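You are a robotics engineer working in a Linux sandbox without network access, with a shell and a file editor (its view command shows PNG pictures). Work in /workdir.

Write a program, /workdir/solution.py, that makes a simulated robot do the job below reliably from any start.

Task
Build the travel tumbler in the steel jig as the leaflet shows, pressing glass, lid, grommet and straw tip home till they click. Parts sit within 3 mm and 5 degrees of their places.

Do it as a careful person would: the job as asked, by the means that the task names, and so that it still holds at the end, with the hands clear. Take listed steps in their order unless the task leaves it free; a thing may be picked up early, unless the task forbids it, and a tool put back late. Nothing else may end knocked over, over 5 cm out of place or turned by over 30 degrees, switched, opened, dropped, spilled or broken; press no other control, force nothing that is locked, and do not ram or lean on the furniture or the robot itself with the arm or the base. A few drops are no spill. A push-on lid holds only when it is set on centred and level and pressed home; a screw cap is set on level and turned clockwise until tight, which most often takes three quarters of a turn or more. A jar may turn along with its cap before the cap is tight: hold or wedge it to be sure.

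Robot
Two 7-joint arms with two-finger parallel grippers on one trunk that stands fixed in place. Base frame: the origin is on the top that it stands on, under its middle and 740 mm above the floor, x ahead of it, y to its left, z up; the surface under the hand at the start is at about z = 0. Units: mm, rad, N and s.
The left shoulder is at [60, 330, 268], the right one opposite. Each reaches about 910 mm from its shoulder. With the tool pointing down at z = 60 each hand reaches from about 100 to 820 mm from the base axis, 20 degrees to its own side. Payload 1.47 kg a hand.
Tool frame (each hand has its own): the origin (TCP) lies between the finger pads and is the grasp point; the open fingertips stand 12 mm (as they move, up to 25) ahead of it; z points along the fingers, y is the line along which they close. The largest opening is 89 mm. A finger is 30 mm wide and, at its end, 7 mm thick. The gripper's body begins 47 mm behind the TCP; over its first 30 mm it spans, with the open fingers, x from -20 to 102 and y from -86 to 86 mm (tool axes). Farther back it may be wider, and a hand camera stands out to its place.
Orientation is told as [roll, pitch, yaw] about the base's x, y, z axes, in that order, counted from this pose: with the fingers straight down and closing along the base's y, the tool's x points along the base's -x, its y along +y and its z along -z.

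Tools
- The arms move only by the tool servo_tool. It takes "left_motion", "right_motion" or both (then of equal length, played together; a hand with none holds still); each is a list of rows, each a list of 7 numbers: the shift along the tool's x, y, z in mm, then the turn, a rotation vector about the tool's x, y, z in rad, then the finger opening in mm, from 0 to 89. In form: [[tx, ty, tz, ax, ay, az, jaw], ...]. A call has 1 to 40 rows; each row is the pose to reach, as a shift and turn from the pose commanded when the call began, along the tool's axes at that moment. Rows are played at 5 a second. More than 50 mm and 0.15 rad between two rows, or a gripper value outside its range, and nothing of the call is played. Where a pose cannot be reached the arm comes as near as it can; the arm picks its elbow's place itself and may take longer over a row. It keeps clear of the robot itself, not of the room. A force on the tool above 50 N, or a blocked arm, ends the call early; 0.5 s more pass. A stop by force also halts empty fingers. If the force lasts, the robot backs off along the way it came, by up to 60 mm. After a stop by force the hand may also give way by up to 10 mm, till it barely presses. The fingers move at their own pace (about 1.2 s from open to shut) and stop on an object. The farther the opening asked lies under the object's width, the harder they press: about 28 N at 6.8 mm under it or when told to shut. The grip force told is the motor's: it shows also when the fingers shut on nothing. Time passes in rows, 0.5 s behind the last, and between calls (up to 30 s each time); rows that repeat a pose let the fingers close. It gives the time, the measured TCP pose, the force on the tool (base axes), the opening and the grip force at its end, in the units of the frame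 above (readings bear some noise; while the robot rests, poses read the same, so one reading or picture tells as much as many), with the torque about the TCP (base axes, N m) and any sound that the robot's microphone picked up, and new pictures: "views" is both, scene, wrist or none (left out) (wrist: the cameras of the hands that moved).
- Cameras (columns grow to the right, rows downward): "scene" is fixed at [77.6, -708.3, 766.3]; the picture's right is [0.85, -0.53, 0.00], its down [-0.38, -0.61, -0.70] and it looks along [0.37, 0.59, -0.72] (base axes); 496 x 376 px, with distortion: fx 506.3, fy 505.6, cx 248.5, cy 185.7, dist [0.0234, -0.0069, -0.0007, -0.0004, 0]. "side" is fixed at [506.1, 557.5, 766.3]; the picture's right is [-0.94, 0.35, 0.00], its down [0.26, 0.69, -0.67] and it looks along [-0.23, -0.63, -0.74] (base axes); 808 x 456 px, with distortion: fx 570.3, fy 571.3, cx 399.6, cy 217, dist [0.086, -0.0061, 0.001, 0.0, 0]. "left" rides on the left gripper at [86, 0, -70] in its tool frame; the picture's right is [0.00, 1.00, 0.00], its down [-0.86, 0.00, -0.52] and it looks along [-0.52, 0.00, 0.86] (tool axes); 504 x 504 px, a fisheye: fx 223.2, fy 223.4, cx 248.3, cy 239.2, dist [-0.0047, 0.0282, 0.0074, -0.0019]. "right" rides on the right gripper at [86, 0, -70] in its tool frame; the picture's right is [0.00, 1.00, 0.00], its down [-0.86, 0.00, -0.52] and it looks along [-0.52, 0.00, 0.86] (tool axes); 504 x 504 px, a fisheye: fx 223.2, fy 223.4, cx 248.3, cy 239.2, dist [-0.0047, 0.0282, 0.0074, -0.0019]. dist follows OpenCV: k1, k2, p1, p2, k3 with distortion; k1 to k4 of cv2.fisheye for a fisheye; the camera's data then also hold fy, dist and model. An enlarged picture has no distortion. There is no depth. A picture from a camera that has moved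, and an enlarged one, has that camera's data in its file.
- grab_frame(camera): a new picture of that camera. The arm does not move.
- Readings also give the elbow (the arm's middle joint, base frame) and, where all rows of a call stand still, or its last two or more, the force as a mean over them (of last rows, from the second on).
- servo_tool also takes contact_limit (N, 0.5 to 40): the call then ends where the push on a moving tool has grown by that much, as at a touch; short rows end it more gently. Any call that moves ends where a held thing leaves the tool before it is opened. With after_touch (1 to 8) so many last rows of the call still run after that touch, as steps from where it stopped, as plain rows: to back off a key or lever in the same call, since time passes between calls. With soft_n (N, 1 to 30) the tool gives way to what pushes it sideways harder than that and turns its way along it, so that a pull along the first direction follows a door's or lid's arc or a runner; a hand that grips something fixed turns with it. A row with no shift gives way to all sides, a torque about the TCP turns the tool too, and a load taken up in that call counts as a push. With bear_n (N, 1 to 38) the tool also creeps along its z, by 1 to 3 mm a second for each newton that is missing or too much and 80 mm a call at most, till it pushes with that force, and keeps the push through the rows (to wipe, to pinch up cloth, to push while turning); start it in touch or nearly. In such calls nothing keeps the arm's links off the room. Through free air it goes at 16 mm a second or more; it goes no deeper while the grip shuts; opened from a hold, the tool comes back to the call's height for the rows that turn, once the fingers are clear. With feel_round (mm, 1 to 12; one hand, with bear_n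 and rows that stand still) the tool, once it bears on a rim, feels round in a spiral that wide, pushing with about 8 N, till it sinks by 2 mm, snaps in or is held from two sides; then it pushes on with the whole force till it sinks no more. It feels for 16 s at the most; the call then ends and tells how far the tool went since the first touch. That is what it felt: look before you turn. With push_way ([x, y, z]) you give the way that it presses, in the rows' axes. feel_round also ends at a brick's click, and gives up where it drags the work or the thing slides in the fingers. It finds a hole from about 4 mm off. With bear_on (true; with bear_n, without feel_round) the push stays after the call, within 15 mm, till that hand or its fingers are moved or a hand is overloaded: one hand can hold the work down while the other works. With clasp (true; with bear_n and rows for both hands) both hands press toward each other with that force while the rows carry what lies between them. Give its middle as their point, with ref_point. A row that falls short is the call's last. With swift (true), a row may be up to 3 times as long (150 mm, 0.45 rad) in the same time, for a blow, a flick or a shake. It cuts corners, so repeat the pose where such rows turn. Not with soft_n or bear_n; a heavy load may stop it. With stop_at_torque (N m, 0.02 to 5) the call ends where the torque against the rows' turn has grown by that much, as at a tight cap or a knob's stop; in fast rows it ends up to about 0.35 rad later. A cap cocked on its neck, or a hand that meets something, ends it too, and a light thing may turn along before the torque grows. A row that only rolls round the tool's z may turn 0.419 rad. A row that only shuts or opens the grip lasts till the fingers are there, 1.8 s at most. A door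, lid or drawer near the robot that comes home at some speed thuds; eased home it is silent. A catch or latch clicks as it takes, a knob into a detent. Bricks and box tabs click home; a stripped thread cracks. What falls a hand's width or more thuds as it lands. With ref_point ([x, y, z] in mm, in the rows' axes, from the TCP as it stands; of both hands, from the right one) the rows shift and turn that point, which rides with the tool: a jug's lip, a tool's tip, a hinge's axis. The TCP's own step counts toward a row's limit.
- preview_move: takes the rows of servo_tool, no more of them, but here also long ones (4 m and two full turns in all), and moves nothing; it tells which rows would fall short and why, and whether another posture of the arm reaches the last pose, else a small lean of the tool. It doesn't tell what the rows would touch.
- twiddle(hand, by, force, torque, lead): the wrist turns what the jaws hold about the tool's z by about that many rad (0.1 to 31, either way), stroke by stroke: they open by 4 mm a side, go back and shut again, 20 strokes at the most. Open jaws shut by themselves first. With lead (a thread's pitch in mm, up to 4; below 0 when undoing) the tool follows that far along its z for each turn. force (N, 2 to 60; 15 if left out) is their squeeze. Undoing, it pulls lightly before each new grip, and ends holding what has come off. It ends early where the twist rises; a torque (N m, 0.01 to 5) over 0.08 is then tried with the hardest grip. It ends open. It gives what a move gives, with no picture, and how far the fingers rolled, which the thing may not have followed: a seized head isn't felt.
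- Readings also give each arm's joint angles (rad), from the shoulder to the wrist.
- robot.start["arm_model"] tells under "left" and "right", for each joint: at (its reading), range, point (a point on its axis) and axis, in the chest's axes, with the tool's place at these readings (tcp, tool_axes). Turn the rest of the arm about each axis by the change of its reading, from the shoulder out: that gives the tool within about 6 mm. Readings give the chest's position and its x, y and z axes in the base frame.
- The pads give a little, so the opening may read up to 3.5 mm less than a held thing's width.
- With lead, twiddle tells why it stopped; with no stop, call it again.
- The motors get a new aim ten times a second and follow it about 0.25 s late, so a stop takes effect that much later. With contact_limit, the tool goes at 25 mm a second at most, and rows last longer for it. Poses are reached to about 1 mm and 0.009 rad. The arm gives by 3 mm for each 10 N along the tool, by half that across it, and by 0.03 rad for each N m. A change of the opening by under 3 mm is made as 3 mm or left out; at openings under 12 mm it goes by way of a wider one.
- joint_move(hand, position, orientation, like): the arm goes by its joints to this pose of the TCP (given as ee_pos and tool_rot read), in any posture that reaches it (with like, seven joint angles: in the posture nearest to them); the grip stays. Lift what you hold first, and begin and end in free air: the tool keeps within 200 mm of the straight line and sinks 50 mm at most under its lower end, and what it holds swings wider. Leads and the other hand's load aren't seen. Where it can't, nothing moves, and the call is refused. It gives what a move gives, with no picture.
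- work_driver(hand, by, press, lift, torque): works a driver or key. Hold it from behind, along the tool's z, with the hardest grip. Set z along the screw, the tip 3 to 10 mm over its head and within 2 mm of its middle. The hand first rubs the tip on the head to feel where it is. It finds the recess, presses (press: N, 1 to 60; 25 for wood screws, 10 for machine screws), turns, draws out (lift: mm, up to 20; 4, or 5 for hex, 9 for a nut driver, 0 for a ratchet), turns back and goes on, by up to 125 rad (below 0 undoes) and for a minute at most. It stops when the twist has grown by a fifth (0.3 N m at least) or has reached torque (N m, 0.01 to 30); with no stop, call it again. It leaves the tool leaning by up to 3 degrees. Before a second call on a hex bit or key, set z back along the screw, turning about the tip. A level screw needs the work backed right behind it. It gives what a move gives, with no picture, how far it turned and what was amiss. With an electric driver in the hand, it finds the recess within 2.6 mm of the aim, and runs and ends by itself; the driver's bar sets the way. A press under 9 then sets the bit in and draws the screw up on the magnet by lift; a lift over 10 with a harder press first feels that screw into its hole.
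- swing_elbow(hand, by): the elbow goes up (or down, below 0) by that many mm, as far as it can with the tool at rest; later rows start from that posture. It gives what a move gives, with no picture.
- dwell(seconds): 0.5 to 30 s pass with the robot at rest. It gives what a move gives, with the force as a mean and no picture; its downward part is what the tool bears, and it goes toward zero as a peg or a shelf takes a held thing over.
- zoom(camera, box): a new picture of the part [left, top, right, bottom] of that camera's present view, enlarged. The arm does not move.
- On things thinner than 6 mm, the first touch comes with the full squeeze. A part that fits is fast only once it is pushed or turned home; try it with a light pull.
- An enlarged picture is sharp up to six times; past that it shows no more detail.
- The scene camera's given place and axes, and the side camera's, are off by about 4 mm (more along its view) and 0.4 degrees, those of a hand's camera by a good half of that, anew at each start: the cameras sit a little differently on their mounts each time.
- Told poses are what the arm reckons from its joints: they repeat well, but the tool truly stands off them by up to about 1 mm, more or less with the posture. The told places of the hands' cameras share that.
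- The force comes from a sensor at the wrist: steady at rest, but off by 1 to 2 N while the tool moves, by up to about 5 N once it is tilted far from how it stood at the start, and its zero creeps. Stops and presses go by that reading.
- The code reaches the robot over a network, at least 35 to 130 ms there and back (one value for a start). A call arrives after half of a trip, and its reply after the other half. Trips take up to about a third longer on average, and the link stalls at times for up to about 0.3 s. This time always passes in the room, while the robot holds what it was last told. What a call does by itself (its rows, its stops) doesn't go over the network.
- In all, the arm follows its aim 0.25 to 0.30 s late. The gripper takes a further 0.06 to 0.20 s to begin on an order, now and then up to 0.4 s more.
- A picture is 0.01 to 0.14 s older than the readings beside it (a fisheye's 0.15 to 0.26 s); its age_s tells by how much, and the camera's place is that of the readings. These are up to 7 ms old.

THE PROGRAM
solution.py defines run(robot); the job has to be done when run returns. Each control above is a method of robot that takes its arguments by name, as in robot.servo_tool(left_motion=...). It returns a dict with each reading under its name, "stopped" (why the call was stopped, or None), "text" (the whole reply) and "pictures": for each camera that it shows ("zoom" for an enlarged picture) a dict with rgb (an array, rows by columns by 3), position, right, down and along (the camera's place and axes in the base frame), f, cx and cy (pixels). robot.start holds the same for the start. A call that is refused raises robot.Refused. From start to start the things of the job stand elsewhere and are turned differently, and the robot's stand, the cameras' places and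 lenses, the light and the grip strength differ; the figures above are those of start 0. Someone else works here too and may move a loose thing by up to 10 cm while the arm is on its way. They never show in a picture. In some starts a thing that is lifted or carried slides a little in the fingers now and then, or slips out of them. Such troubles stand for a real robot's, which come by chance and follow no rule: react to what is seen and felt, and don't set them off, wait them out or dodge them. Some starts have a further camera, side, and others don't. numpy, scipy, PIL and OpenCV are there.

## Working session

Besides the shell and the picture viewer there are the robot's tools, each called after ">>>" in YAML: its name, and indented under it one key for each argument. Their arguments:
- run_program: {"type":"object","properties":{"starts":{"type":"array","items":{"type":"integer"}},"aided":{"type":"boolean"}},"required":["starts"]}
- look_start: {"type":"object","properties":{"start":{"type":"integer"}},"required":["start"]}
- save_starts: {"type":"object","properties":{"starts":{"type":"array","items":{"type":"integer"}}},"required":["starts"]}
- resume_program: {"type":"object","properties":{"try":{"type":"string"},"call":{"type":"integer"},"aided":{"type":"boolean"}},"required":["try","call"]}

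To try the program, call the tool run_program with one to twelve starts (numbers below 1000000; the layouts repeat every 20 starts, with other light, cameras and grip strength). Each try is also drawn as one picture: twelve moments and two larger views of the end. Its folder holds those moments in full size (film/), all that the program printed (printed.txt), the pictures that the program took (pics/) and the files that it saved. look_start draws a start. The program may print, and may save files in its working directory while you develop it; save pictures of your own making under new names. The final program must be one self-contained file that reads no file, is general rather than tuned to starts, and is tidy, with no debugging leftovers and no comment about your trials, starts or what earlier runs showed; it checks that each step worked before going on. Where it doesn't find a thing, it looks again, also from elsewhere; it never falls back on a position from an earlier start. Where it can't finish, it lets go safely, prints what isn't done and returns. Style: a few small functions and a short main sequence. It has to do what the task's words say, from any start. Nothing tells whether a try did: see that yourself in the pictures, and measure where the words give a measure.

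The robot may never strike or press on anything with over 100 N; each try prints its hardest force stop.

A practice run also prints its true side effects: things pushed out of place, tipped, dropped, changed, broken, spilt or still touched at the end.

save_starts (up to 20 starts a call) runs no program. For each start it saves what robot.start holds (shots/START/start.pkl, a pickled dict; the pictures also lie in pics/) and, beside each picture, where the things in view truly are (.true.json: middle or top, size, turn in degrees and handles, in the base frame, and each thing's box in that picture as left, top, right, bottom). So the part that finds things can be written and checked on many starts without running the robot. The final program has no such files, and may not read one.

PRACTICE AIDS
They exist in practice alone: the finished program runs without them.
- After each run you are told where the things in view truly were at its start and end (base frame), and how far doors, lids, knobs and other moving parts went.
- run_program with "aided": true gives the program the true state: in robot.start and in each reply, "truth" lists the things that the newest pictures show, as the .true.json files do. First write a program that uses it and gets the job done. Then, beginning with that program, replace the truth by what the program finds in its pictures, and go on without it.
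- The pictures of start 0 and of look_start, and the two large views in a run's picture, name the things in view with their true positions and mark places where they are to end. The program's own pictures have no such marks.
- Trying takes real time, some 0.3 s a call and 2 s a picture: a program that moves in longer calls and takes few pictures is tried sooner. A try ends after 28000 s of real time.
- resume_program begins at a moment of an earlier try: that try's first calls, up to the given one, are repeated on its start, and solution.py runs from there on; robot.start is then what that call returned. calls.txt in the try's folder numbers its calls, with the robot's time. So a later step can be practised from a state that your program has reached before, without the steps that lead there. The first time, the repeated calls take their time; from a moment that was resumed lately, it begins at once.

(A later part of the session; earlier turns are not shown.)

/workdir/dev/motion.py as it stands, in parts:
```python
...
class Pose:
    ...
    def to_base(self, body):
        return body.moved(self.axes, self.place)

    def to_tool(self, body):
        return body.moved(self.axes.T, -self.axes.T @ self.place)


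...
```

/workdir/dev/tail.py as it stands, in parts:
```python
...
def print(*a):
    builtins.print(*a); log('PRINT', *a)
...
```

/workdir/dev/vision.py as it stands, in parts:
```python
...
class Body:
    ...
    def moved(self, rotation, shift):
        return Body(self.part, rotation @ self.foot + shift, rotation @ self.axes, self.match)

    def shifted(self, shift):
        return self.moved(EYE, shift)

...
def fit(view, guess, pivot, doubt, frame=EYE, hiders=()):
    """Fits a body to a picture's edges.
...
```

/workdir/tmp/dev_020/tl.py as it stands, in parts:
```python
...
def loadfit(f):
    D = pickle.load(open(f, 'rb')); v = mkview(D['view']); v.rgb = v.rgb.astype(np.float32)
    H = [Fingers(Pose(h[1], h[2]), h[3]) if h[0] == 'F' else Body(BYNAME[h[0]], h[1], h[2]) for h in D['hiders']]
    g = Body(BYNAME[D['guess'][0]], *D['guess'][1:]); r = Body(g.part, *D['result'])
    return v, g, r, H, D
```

View /workdir/tmp/m.png

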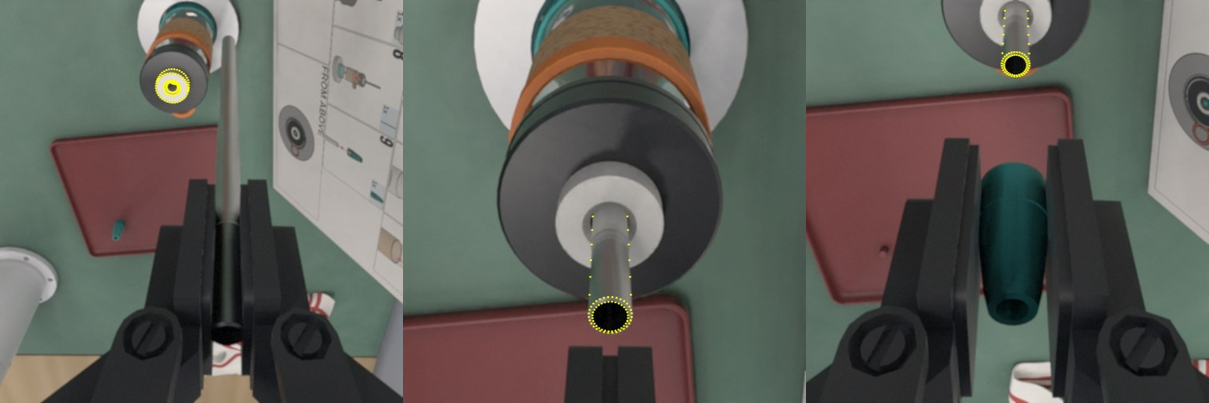

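```bash
cd /workdir && cat > dev/t_sq.py <<'E'
exec(open('/workdir/dev/tl.py').read())
C=[]
for s in (3,4,6,7,11,12):
    n=0
    for f in sorted(glob.glob(f'/workdir/runs/023_start{s}/fit*_boot.pkl')):
        v,g,r,H,D=loadfit(f)
        if len(H)!=1 or D['doubt'][1]!=0.6: continue
        n+=1
        if n>1: break
        pose=H[0].pose; t=pose.to_tool(g).moved(np.diag([1,1/.7,1]),0); t=t.shifted(12*t.axes[:,2]); C.append((v,t,pose,H,D))
for sq,sx in ((.7,1),(.71,1),(.71,1.015),(.72,1.015),(.72,1.03),(.73,1.03),(.7,1.015),(.71,1.03)):
    E=[];M=[]
    for v,t,pose,H,D in C:
        S=np.diag([sx,sq,1]); o=fit(v,pose.to_base(t.moved(S,0)),D['pivot'],D['doubt'],D['frame'],H)
        back=pose.to_tool(o).moved(np.linalg.inv(S),0); E.append(back.foot-t.foot); M.append(o.match)
    print(sq,sx,'m %.2f'%np.mean(M),'mean',np.mean(E,0),'sd',np.std(E,0))
E
python dev/t_sq.py
```

```text
0.7 1 m 0.76 mean [ 0.58 -0.04 -1.9 ] sd [0.87 0.57 1.44]
0.71 1 m 0.81 mean [-0.07 -0.09 -1.01] sd [0.84 0.62 1.51]
0.71 1.015 m 0.78 mean [-0.4  -0.13 -0.91] sd [0.88 0.6  1.51]
0.72 1.015 m 0.81 mean [-1.04 -0.11  0.03] sd [0.84 0.63 1.47]
0.72 1.03 m 0.77 mean [-1.42 -0.08  0.29] sd [0.8  0.53 1.4 ]
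0.73 1.03 m 0.80 mean [-1.9  -0.07  0.91] sd [0.83 0.8  1.57]
0.7 1.015 m 0.71 mean [ 0.21 -0.15 -1.79] sd [0.97 0.49 1.43]
0.71 1.03 m 0.75 mean [-0.66 -0.15 -0.82] sd [0.91 0.57 1.53]
```

```bash
cd /workdir && ls && cat dev/job.py
```

```text
dev
pics
runs
shots
solution.py
start0
tmp


def hand_spheres(gap):
    """The hand and wrist as spheres (x, y, z, radius) in the tool frame."""
    fingers = [(x, side * (gap / 2 + out), z, r) for side in (-1, 1) for x, out, z, r in (
        (-10, 4, fingertips(gap) - 5, 5), (10, 4, fingertips(gap) - 5, 5), (0, 8, -12, 16), (0, 44 - gap / 4, -50, 21))]
    return np.array(fingers + [(0, 0, -72, 26), (82, 0, -72, 26), (45, 0, -95, 26)]
                    + [(0, 0, -z, 48) for z in range(120, 320, 40)])


def outside(*distances):
    """The distance to a solid from the distances to its faces; below zero inside it."""
    return np.linalg.norm(np.maximum(distances, 0), axis=0) + np.minimum(np.max(distances, 0), 0)


def apart(a, b):
    return np.linalg.norm((a - b)[..., :2], axis=-1)


class Cell:
    """The two hands, and where each thing on the bench was last seen."""

    def __init__(self, robot):
        self.link = Link(robot)
        self.hands = Hand(self.link, "left", 1), Hand(self.link, "right", -1)
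        self.things = {}
        self.leaflet = None
        self.trays = {}
        self.built = []

    def tumbler(self):
        return [self.things[part] for part in (JIG, *self.built)]

    def mouth(self, part):
        """Where a part's foot first meets the tumbler."""
        return np.r_[self.things[HOSTS[part]].top[:2], max(body.top[2] for body in self.tumbler())]

    def is_on(self, part):
        return part in self.things and apart(self.things[part].foot, self.things[JIG].foot) < 20

    def clicked(self, part):
        return self.link.clicks >= sum(step.click for step in STEPS[:STEPS.index(part) + 1])

    def clearance(self, pose, gap, held=None, ignore=()):
        """The least distance from the hand, and what it holds or may have let slide, to the things on the bench."""
        spheres = hand_spheres(gap)
        if held:
            hull = np.vstack([held.hull(), held.hull() - (held.part.grip_depth - 5) * held.axes[:, 2]])
            spheres = np.vstack([spheres, np.pad(hull, ((0, 0), (0, 1)))])
        points = pose.place + spheres[:, :3] @ pose.axes.T
        hulls = [body.hull() for part, body in self.things.items() if part not in ignore]
        gaps = []
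        for hull in [MAST] + hulls:
            middle = (hull.max(0) + hull.min(0)) / 2
            gaps.append(outside(apart(points, middle) - apart(hull, middle).max(), points[:, 2] - hull[:, 2].max()))
        if self.leaflet is not None:
            right, left = self.leaflet
            along, offsets = unit(left - right), points - (left + right) / 2
            ahead = offsets @ (np.cross(UP, along) * np.cos(LEAFLET_LEAN) + UP * np.sin(LEAFLET_LEAN)) + 8
            gaps.append(outside(ahead, np.abs(offsets @ along) - LEAFLET_WIDTH / 2, points[:, 2] - LEAFLET_HEIGHT))
        return (np.min(gaps, 0) - spheres[:, 3]).min()

    def awkwardness(self, hand, pose, gap, ignore=()):
        """How bad a pose is: near to things, near to the arm's own base or to the wrist's stop, or leaning."""
        wrist = apart(pose.place - 247 * pose.axes[:, 2], hand.shoulder)
        twist = abs(hand.unwound(pose) - bearing(pose.place - hand.shoulder) - np.pi)
        return (2 * max(22 - self.clearance(pose, gap, ignore=ignore), 0) + 1.5 * max(208 - wrist, 0)
                + 200 * max(twist - 2.45, 0) + 6 * abs(wrapped(pose.yaw - hand.easy_yaw))
                + 120 * np.linalg.norm(pose.axes[:2, 2]))

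    def travel(self, hand, goal):
        """Goes up, across and down to a pose, no higher than it takes to keep clear."""
        start, ignore = hand.aim, (hand.held.part,) if hand.held else ()
        for z in np.arange(max(start.place[2], goal.place[2]), 600, 12):
            way = hand.way(start.at_height(z), goal.at_height(z), np.linspace(0, 1, 25))
            if z > 420 or min(self.clearance(pose, hand.jaw, hand.held, ignore) for pose in way) > 18:
                break
        if z > start.place[2] + 2:
            hand.go(start.at_height(z), 25)
        hand.go(goal.at_height(z))
        if z > goal.place[2] + 0.3 and hand.feel(goal, 5, 6):
            hand.nudge(20 * UP)
            raise Trouble("the hand met something on its way down")


def lookout(hand, x, y):
    return Pose(np.array([x, y, 420.0 if hand.held else 330.0]), pointing_down(hand.easy_yaw))


def park(cell, hand):
    cell.travel(hand, lookout(hand, 350, 480 * hand.side))


def survey(cell):
    """Finds the leaflet, the jig and the trays from high above."""
    views = [View(hand.first_picture, hand.fix, hand.white) for hand in cell.hands]
    plan = Plan(np.array([400.0, 0, 0]), 260, 600, 2.0)
    for hand in cell.hands:
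        hand.go(hand.aim.at_height(max(330, hand.aim.place[2])))
    for x, y in (350, 250), (300, 220), (400, 300):
        for hand in sorted(cell.hands, key=lambda hand: -hand.side * hand.aim.place[1]):
            hand.go(lookout(hand, x, y * hand.side))
        views += [hand.wide_view() for hand in cell.hands]
        place, score = plan.likeliest(views, JIG)
        if score > FOUND:
            cell.things[JIG] = standing(JIG, *place)
            cell.leaflet = find_leaflet(plan, views)
            cell.trays = dict(zip(cell.hands, find_trays(plan, views)))
            return
    raise Trouble("the jig is not to be seen")


def search(cell, hand, middle, parts):
    """Looks for upright parts round a place, from two sides; gives those that it found."""
    plan, views, found = Plan(middle, 140, 140, 1.0), [], {}
    for ahead, outward in (0, 66), (80, -44):
        cell.travel(hand, lookout(hand, np.clip(middle[0] - 40, 290, 380) + ahead, middle[1] + hand.side * outward))
        views.append(hand.close_view(plan.middle + 135 * circle(12), plan.middle + 110 * circle(12) + 150 * UP))
    for part in parts:
        place, score = plan.likeliest(views, part, () if part is JIG else cell.tumbler())
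        if score > FOUND:
            heading = loop_heading(views, place) if part.loop else 0.0
            found[part] = standing(part, *place[:2], 0 if part is JIG else TRAY_FLOOR, heading)
    return found


def follow_jig(cell, hand):
    """Looks for the jig anew; tells whether it has been moved, with all that is in it."""
    before = cell.things[JIG].foot
    for aside in 0, 70, -70:
        for jig in search(cell, hand, before + aside * RIGHT, [JIG]).values():
            if apart(jig.foot, before) < 5:
                return False
            for part in [part for part in cell.things if cell.is_on(part)]:
                cell.things[part] = cell.things[part].shifted((jig.foot - before) * [1, 1, 0])
            return True
    raise Trouble("the jig is not to be seen")


def locate(cell, hand, part, near):
    """Looks for a part near a place, then on and round its tray and the jig; failing that, it is on the tumbler."""
    cell.things.pop(part, None)
    tray, jig = cell.trays[hand], cell.things[JIG].foot
    for middle in (near, tray, jig, (tray + jig) / 2, *(tray + 120 * circle(4))):
        cell.things.update(search(cell, hand, middle, [part]))
        if part in cell.things:
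            return
    cell.things[part] = standing(part, *cell.mouth(part), bearing(RIGHT))
    cell.travel(hand, tips_at(cell.things[part].top + 20 * UP, hand.easy_yaw, hand.jaw))


def jig_sights(cell, hand):
    """Where the hand's camera sees the jig from all round, as far as it shows."""
    for yaw, aside, z in (0, 60, 220), (-1.2, -20, 100), (1.2, 0, 200), (1.2, 20, 130), (0, 0, 90):
        jig, axes = cell.things[JIG], pointing_down(hand.easy_yaw + yaw * hand.side)
        cell.travel(hand, Pose(jig.foot + aside * axes[:, 1] + z * UP, axes))
        view = hand.close_view(jig.hull(10))
        seen = fit(view, jig, jig.top, [4, 4, 3, 0.003, 0.003, 0])
        if seen.match > SURE:
            yield *view.told, (seen.top - view.eye) @ view.axes


def calibrate(cell, hand):
    """Finds how the hand's camera truly sits, from pictures of the jig."""
    def misfit(state):
        errors = [(state[6:] - place - axes @ state[:3]) @ axes @ turn(state[3:6]) - seen for place, axes, seen in sights]
        return np.r_[np.ravel(errors) / 0.35, state[:3] / 2, state[3:6] / 0.004, (state[8] - JIG.height) / 0.3]

    for _ in range(4):
        sights = list(jig_sights(cell, hand))
        best = least_squares(misfit, np.r_[hand.fix, cell.things[JIG].top], loss="soft_l1", f_scale=2)
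        if len(sights) > 3 and np.abs(best.fun).max() < 6:
            hand.fix = best.x[:6]
            cell.things[JIG] = standing(JIG, *best.x[6:8], 0)
            return
        follow_jig(cell, hand)
    raise Trouble("the jig does not show clearly")


def levelling(axis, onto=UP):
    """The least turn that lays an axis onto another."""
    normal = np.cross(unit(axis), onto)
    return turn(unit(normal) * np.arctan2(np.linalg.norm(normal), unit(axis) @ onto))


def carrying(held, axes, foot):
    """The pose, near to axes, in which the held part stands upright at foot, its loop to the right."""
    axes = levelling(axes @ held.axes[:, 2]) @ axes
    if held.part.loop:
        axes = turn((bearing(RIGHT) - bearing(axes @ held.axes[:, 0])) * UP) @ axes
    return Pose(foot - axes @ held.foot, axes)


def grasp_pose(body, yaw, lean, side):
    """Where the hand takes a part: across its middle, or by the wall on one side."""
    part = body.part
    axes = levelling(UP, body.axes[:, 2]) @ pointing_down(yaw, lean)
    tips = body.at(part.height - part.grip_depth) + side * part.pinch * axes[:, 1]
    return Pose(tips - fingertips(part.grip_width) * axes[:, 2], axes)


def choose_grasp(cell, hand, body, shun):
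    """The least awkward yaw, lean and side to take a part by, away from the yaws to shun."""
    part = body.part

    def cost(choice):
        pose = grasp_pose(body, *choice)
        total = cell.awkwardness(hand, pose, part.grip_width + 22, (part,))
        total += sum(40 * (abs(wrapped(2 * (choice[0] - yaw))) < 1) for yaw in shun)
        if part.loop:
            over_glass = carrying(pose.to_tool(body), pose.axes, cell.mouth(part))
            total += cell.awkwardness(hand, over_glass, part.grip_width, (part, GLASS))
            total += 500 * (choice[2] * pose.axes[:, 1] @ body.axes[:, 0] > 0.3)
        return total

    return min(product(YAWS, (0, -0.1, 0.1, -0.2, 0.2), (-1, 1) if part.pinch else (0,)), key=cost)


def measure(cell, hand, doubt, *guesses):
    """A part's place, from an enlarged picture."""
    body = guesses[0]
    others = [thing for part, thing in cell.things.items() if part is not body.part]
    hiders = [Fingers(hand.pose, hand.gap), *(thing for thing in others if np.linalg.norm(thing.foot - body.foot) < 260)]
    if body.part is STRAW and body.foot[2] < 10:
        hiders.append(standing(HOLDER, *body.foot))
    view = hand.close_view(*(guess.hull(6 + 1.5 * doubt[0]) for guess in guesses))
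    return max((fit(view, guess, guess.top, doubt, hiders=hiders) for guess in guesses), key=lambda seen: seen.match)


def pick(cell, hand, part, shun):
    """Takes a part from where it stands, on its tray or on the bench, and lifts it."""
    hand.set_jaw(part.grip_width + 22)
    lean = 0.03 if part is STRAW else 0.003
    choice = choose_grasp(cell, hand, cell.things[part], shun)
    for _ in range(3):
        body = cell.things[part]
        cell.travel(hand, grasp_pose(body, *choice).shifted((part.grip_depth + 22) * UP))
        guesses = [body.shifted((floor - body.foot[2]) * UP) for floor in (TRAY_FLOOR, 0)]
        seen = measure(cell, hand, [4, 4, 0.5, lean, lean, 0.08 * bool(part.loop)], *guesses)
        if seen.match < SURE:
            raise Trouble(f"the {part.name} is not where it was")
        cell.things[part] = seen
        if apart(seen.top, body.top) < 6:
            break
    pose = grasp_pose(seen, *choice)
    hand.go(pose.shifted(-(part.grip_depth + 12) * pose.axes[:, 2]))
    if hand.feel(pose, 3, 4):
        shun.append(choice[0])
        raise Trouble(f"the fingers met something beside the {part.name}")
    hand.set_jaw(part.grip_width - 8.5)
    if hand.empty or hand.gap > part.grip_width + 2.5:
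        raise Trouble(f"the fingers missed the {part.name}")
    held = hand.pose.to_tool(seen)
    hand.held = held.shifted([0, -choice[2] * part.pinch - held.at(part.height - part.grip_depth)[1], 0])
    hand.go(hand.aim.shifted(30 * seen.axes[:, 2]), 6)


def sight(cell, hand, host):
    """Measures the held part and what it goes onto, in one picture; tells how far either had moved."""
    pose, part, target = hand.pose, hand.held.part, cell.things[host]
    squash = np.diag([1, np.clip(hand.gap / part.grip_width, 0.7, 1) if part.soft else 1, 1])
    held = pose.to_base(hand.held.moved(squash, 0))
    slid = [held.shifted(-slide * held.axes[:, 2]) for slide in np.arange(0, part.grip_depth - 2, 6)]
    rim = [target.at(host.height - down) + (host.radius + 8) * circle(12) for down in (-4, 15)]
    view, fingers = hand.close_view(held.hull(7), slid[-1].hull(3), *rim), Fingers(pose, hand.gap)
    pivot = held.at(part.height - part.grip_depth / 2)
    doubt = [2.5, 0.6, 3, 0.05 if part.pinch else 0.012, 0.06, 0.04 * bool(part.loop)]
    seen = max((fit(view, guess, pivot, doubt, pose.axes, [fingers]) for guess in slid), key=lambda seen: seen.match)
    hiders = [fingers, seen, *(body for body in cell.tumbler() if body.part is not host)]
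    lean = 0.015 if host is STRAW else 0.002
    found = fit(view, target, target.top, [2.5, 2.5, 0.5, lean, lean, 0], hiders=hiders)
    if min(seen.match, found.match) < SURE:
        return np.inf
    eased, before = pose.to_tool(seen).moved(np.linalg.inv(squash), 0), hand.held
    hand.held = Body(part, eased.foot, Rotation.from_matrix(eased.axes).as_matrix())
    cell.things[host] = found
    return max(np.abs(hand.held.hull() - before.hull()).max(), np.linalg.norm(found.top - target.top))


def line_up(cell, hand):
    """Holds the part beside and above its place until a picture agrees with what the hand believes."""
    part = hand.held.part

    def cost(yaw):
        axes = turn((yaw - hand.aim.yaw) * UP) @ hand.aim.axes
        seated = carrying(hand.held, axes, cell.things[JIG].foot + part.seat * UP)
        return cell.awkwardness(hand, seated, part.grip_width + 14, (part, JIG, *cell.built))

    axes = turn((min(YAWS, key=cost) - hand.aim.yaw) * UP) @ hand.aim.axes
    for aside in 0, 0, 12, -12:
        pose = carrying(hand.held, axes, cell.mouth(part) + (14 + max(part.grip_depth, 10)) * UP)
        peek = [54, 44 + aside / 3, 0] if part is STRAW else [-0.9 * part.radius, aside, 0]
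        cell.travel(hand, pose.shifted(pointing_down(pose.yaw) @ peek))
        if sight(cell, hand, HOSTS[part]) < 3.5:
            return
    raise Trouble(f"the {part.name} and its place do not show clearly")


def bear_down(hand, line, zero, force, done):
    """Pushes down along the line through a pose in small steps, up to a force or until done."""
    for _ in range(70):
        felt = hand.force - zero
        if done() or felt[2] > force - 0.7:
            return
        aside = np.clip(0.3 * felt + 0.5 * (line.place - hand.pose.place), -1.2, 1.2)
        if hand.nudge(np.r_[aside[:2], -np.clip((force - felt[2]) / 2, 0.8, 1.8)]):
            return


def ease_off(hand, line):
    hand.play([line.at_height(hand.pose.place[2] + 0.3)] * 2)


def lower(cell, hand, miss, zero):
    """Lowers the held part by touch, till it is seated or the fingers are about to land; tells whether it went in."""
    part, mouth = hand.held.part, cell.mouth(hand.held.part)
    entry = carrying(hand.held, hand.aim.axes, mouth + miss)
    depth = mouth[2] - part.seat
    if part.grip_width / 2 < HOSTS[part].top[1]:
        lowest = entry.place[2] + fingertips(hand.gap) * entry.axes[2, 2] - 15 * abs(entry.axes[2, 0])
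        depth = min(depth, lowest - mouth[2])

    def sunk():
        return mouth[2] - hand.pose.to_base(hand.held).foot[2]

    hand.go(entry.at_height(hand.aim.place[2]))
    if not any(hand.feel(entry.shifted(above * UP), 5, 2.5) for above in (10, 4)):
        hand.feel(entry.shifted(-(depth + 3) * UP), 2.2, 2.5)
    bear_down(hand, entry, zero, 3 if part.soft or part.pinch else 7, lambda: sunk() > depth - 1.5)
    return sunk() > max(0.4 * depth, 2.8) or part.click and cell.clicked(part)


def insert(cell, hand):
    """Puts the held part into its place and lets go of it."""
    part = hand.held.part
    for miss in (0, 0, *(1.3 * circle(4))):
        line_up(cell, hand)
        zero, axes = hand.force, hand.aim.axes
        if lower(cell, hand, miss, zero):
            break
        hand.go(hand.aim.shifted(14 * UP))
    else:
        raise Trouble(f"the {part.name} does not go in")
    line = carrying(hand.held, axes, cell.things[GROMMET if part is TIP else HOSTS[part]].top)
    if part.click and not part.soft:
        bear_down(hand, line, zero, 0.85 * float(hand.reading("grip_force")), lambda: cell.clicked(part))
    ease_off(hand, line)
    let_go(cell, hand, cell.mouth(part)[2])


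def let_go(cell, hand, floor=0.0):
    """Opens the fingers, and lifts them clear of the part and of a height."""
    body, hand.held = hand.pose.to_base(hand.held), None
    cell.things[body.part] = body
    hand.set_jaw(body.part.grip_width + 16)
    hand.go(hand.aim.at_height(max(body.top[2], floor) + 50), 12)


def put_back(cell, hand):
    """Sets the held part down by touch where it was taken from."""
    pose = carrying(hand.held, hand.aim.axes, cell.things[hand.held.part].foot)
    cell.travel(hand, pose.shifted((hand.held.part.grip_depth + HOLDER.height + 10) * UP))
    hand.feel(pose.shifted(-8 * UP), 3, 2.5)
    let_go(cell, hand)


def tips_at(spot, yaw, gap, lean=0.0):
    axes = pointing_down(yaw, lean)
    return Pose(spot - fingertips(gap) * axes[:, 2], axes)


def press(hand, spot, yaw, gap, end, force, done=lambda: False):
    """Brings the fingertips down from above a spot, to a height at most, and presses; tells whether they met anything."""
    line = tips_at(spot, yaw, gap)
    hand.set_jaw(gap)
    hand.go(line.shifted(16 * UP))
    hand.go(line.shifted(8 * UP))
    zero = hand.force
    met = hand.feel(line.at_height(end + fingertips(gap)), 2.2, 2.5)
    bear_down(hand, line, zero, force, lambda: done() or hand.pose.place[2] < end + fingertips(gap) + 0.5)
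    ease_off(hand, line)
    hand.set_jaw(gap and gap + 6)
    hand.go(line.shifted(26 * UP), 12)
    return met


def push_home(cell, hand, part, again):
    """Presses a part into its place with the fingertips; a ring or band first flush with the glass, then down along it."""
    body, mouth, end = cell.things[part], cell.mouth(part), part.seat + part.height - 3
    spot = np.r_[mouth[:2], max(body.top[2], mouth[2])]
    if part.click:
        return press(hand, spot, hand.aim.yaw, part.push_gap, end, 40, lambda: cell.clicked(part))
    if HOSTS[part] is not GLASS or body.top[2] > mouth[2] - 1:
        return press(hand, spot, hand.aim.yaw, part.push_gap, end, 6)
    return press(hand, spot + (5.5 + 0.8 * (-1) ** again * (again > 1)) * RIGHT, np.pi, 62, end, 4)


def inspect(cell, hand, part):
    """Looks how a part that has been put on sits."""
    last = cell.things[part]
    home = standing(part, *cell.mouth(part)[:2], part.seat, bearing(last.axes[:, 0]))
    doubt = [1, 1, 4, 0.06, 0.06, 0.12] if part.loop else [0.7, 0.7, 2.5, 0.02, 0.02, 0]
    seen = measure(cell, hand, doubt, home, last)
    if seen.match > SURE:
        cell.things[part] = seen
    return seen


def settle(cell, hand, part):
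    """Presses a part until it is heard and seen to sit in its place."""
    for again in range(6):
        seen = inspect(cell, hand, part)
        seated = seen.match > SURE and abs(seen.foot[2] - part.seat) < 2.2 and seen.tilt < 0.07
        if seated and (cell.clicked(part) or not part.click):
            return
        if not push_home(cell, hand, part, again) and seen.match < SURE:
            break
    raise Trouble(f"the {part.name} does not sit in its place")


def aim_loop(cell, hand):
    """Turns the carry ring on the glass until its loop points to the right, by closing the fingers round the loop."""
    def round_loop(back):
        pose = tips_at(cell.things[RING].at(3) + (LOOP_OFFSET + 5) * RIGHT, np.pi / 2, 26, -0.25)
        return pose.shifted(-back * pose.axes[:, 2])

    hand.set_jaw(64)
    for _ in range(5):
        cell.travel(hand, round_loop(55))
        seen = inspect(cell, hand, RING)
        if seen.match < SURE:
            follow_jig(cell, hand)
        elif seen.axes[:, 0] @ RIGHT > np.cos(0.04):
            return
        else:
            if not hand.feel(round_loop(0), 3, 3):
                hand.set_jaw(26.2)
                hand.set_jaw(64)
            hand.go(round_loop(55), 12)
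    raise Trouble("the loop of the carry ring does not point to the right")


def recover(cell, hand, part):
    """After a mishap: makes sure of where the jig and the part now are."""
    near = hand.aim.place if part in cell.things else cell.trays[hand]
    if hand.held and (follow_jig(cell, hand) or part is STRAW):
        return
    if hand.held:
        put_back(cell, hand)
        return
    hand.set_jaw(part.grip_width + 22)
    if apart(near, cell.things[JIG].foot) < 100:
        follow_jig(cell, hand)
    locate(cell, hand, part, near)


def install(cell, hand, part):
    """Brings one part into its place and makes sure of it, with new tries after mishaps."""
    shun = []
    for attempt in range(6):
        try:
            if attempt or part not in cell.things:
                recover(cell, hand, part)
            if not hand.held and not cell.is_on(part):
                pick(cell, hand, part, shun)
            if hand.held:
                insert(cell, hand)
            settle(cell, hand, part)
            cell.built.append(part)
            return
        except Trouble as trouble:
            print("Trying again:", trouble)
    raise Trouble(f"the {part.name} could not be put in its place")


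def withdraw(cell, robot):
    """Sets down what the hands still hold and takes them away."""
    for hand in cell.hands:
        with suppress(Trouble, robot.Refused):
            if hand.held:
                put_back(cell, hand)
        with suppress(Trouble, robot.Refused):
            park(cell, hand)


def prepare(cell):
    """Finds all things, and how the hands' cameras sit."""
    survey(cell)
    for hand in cell.hands:
        cell.things.update(search(cell, hand, cell.trays[hand], SHARES[hand.name]))
        park(cell, hand)
    for hand in cell.hands:
        calibrate(cell, hand)
        park(cell, hand)


def run(robot):
    cell = Cell(robot)
    left = cell.hands[0]
    try:
        prepare(cell)
        for hand in cell.hands:
            for part in SHARES[hand.name]:
                install(cell, hand, part)
            if hand is not left:
                park(cell, hand)
            aim_loop(cell, left)
            park(cell, left)
        print("The tumbler is built.")
    except (Trouble, robot.Refused) as trouble:
        undone = [part.name for part in STEPS if part not in cell.built] or ["the last check"]
        print(f"Stopped: {trouble}. Not done: {', '.join(undone)}.")
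        withdraw(cell, robot)
```

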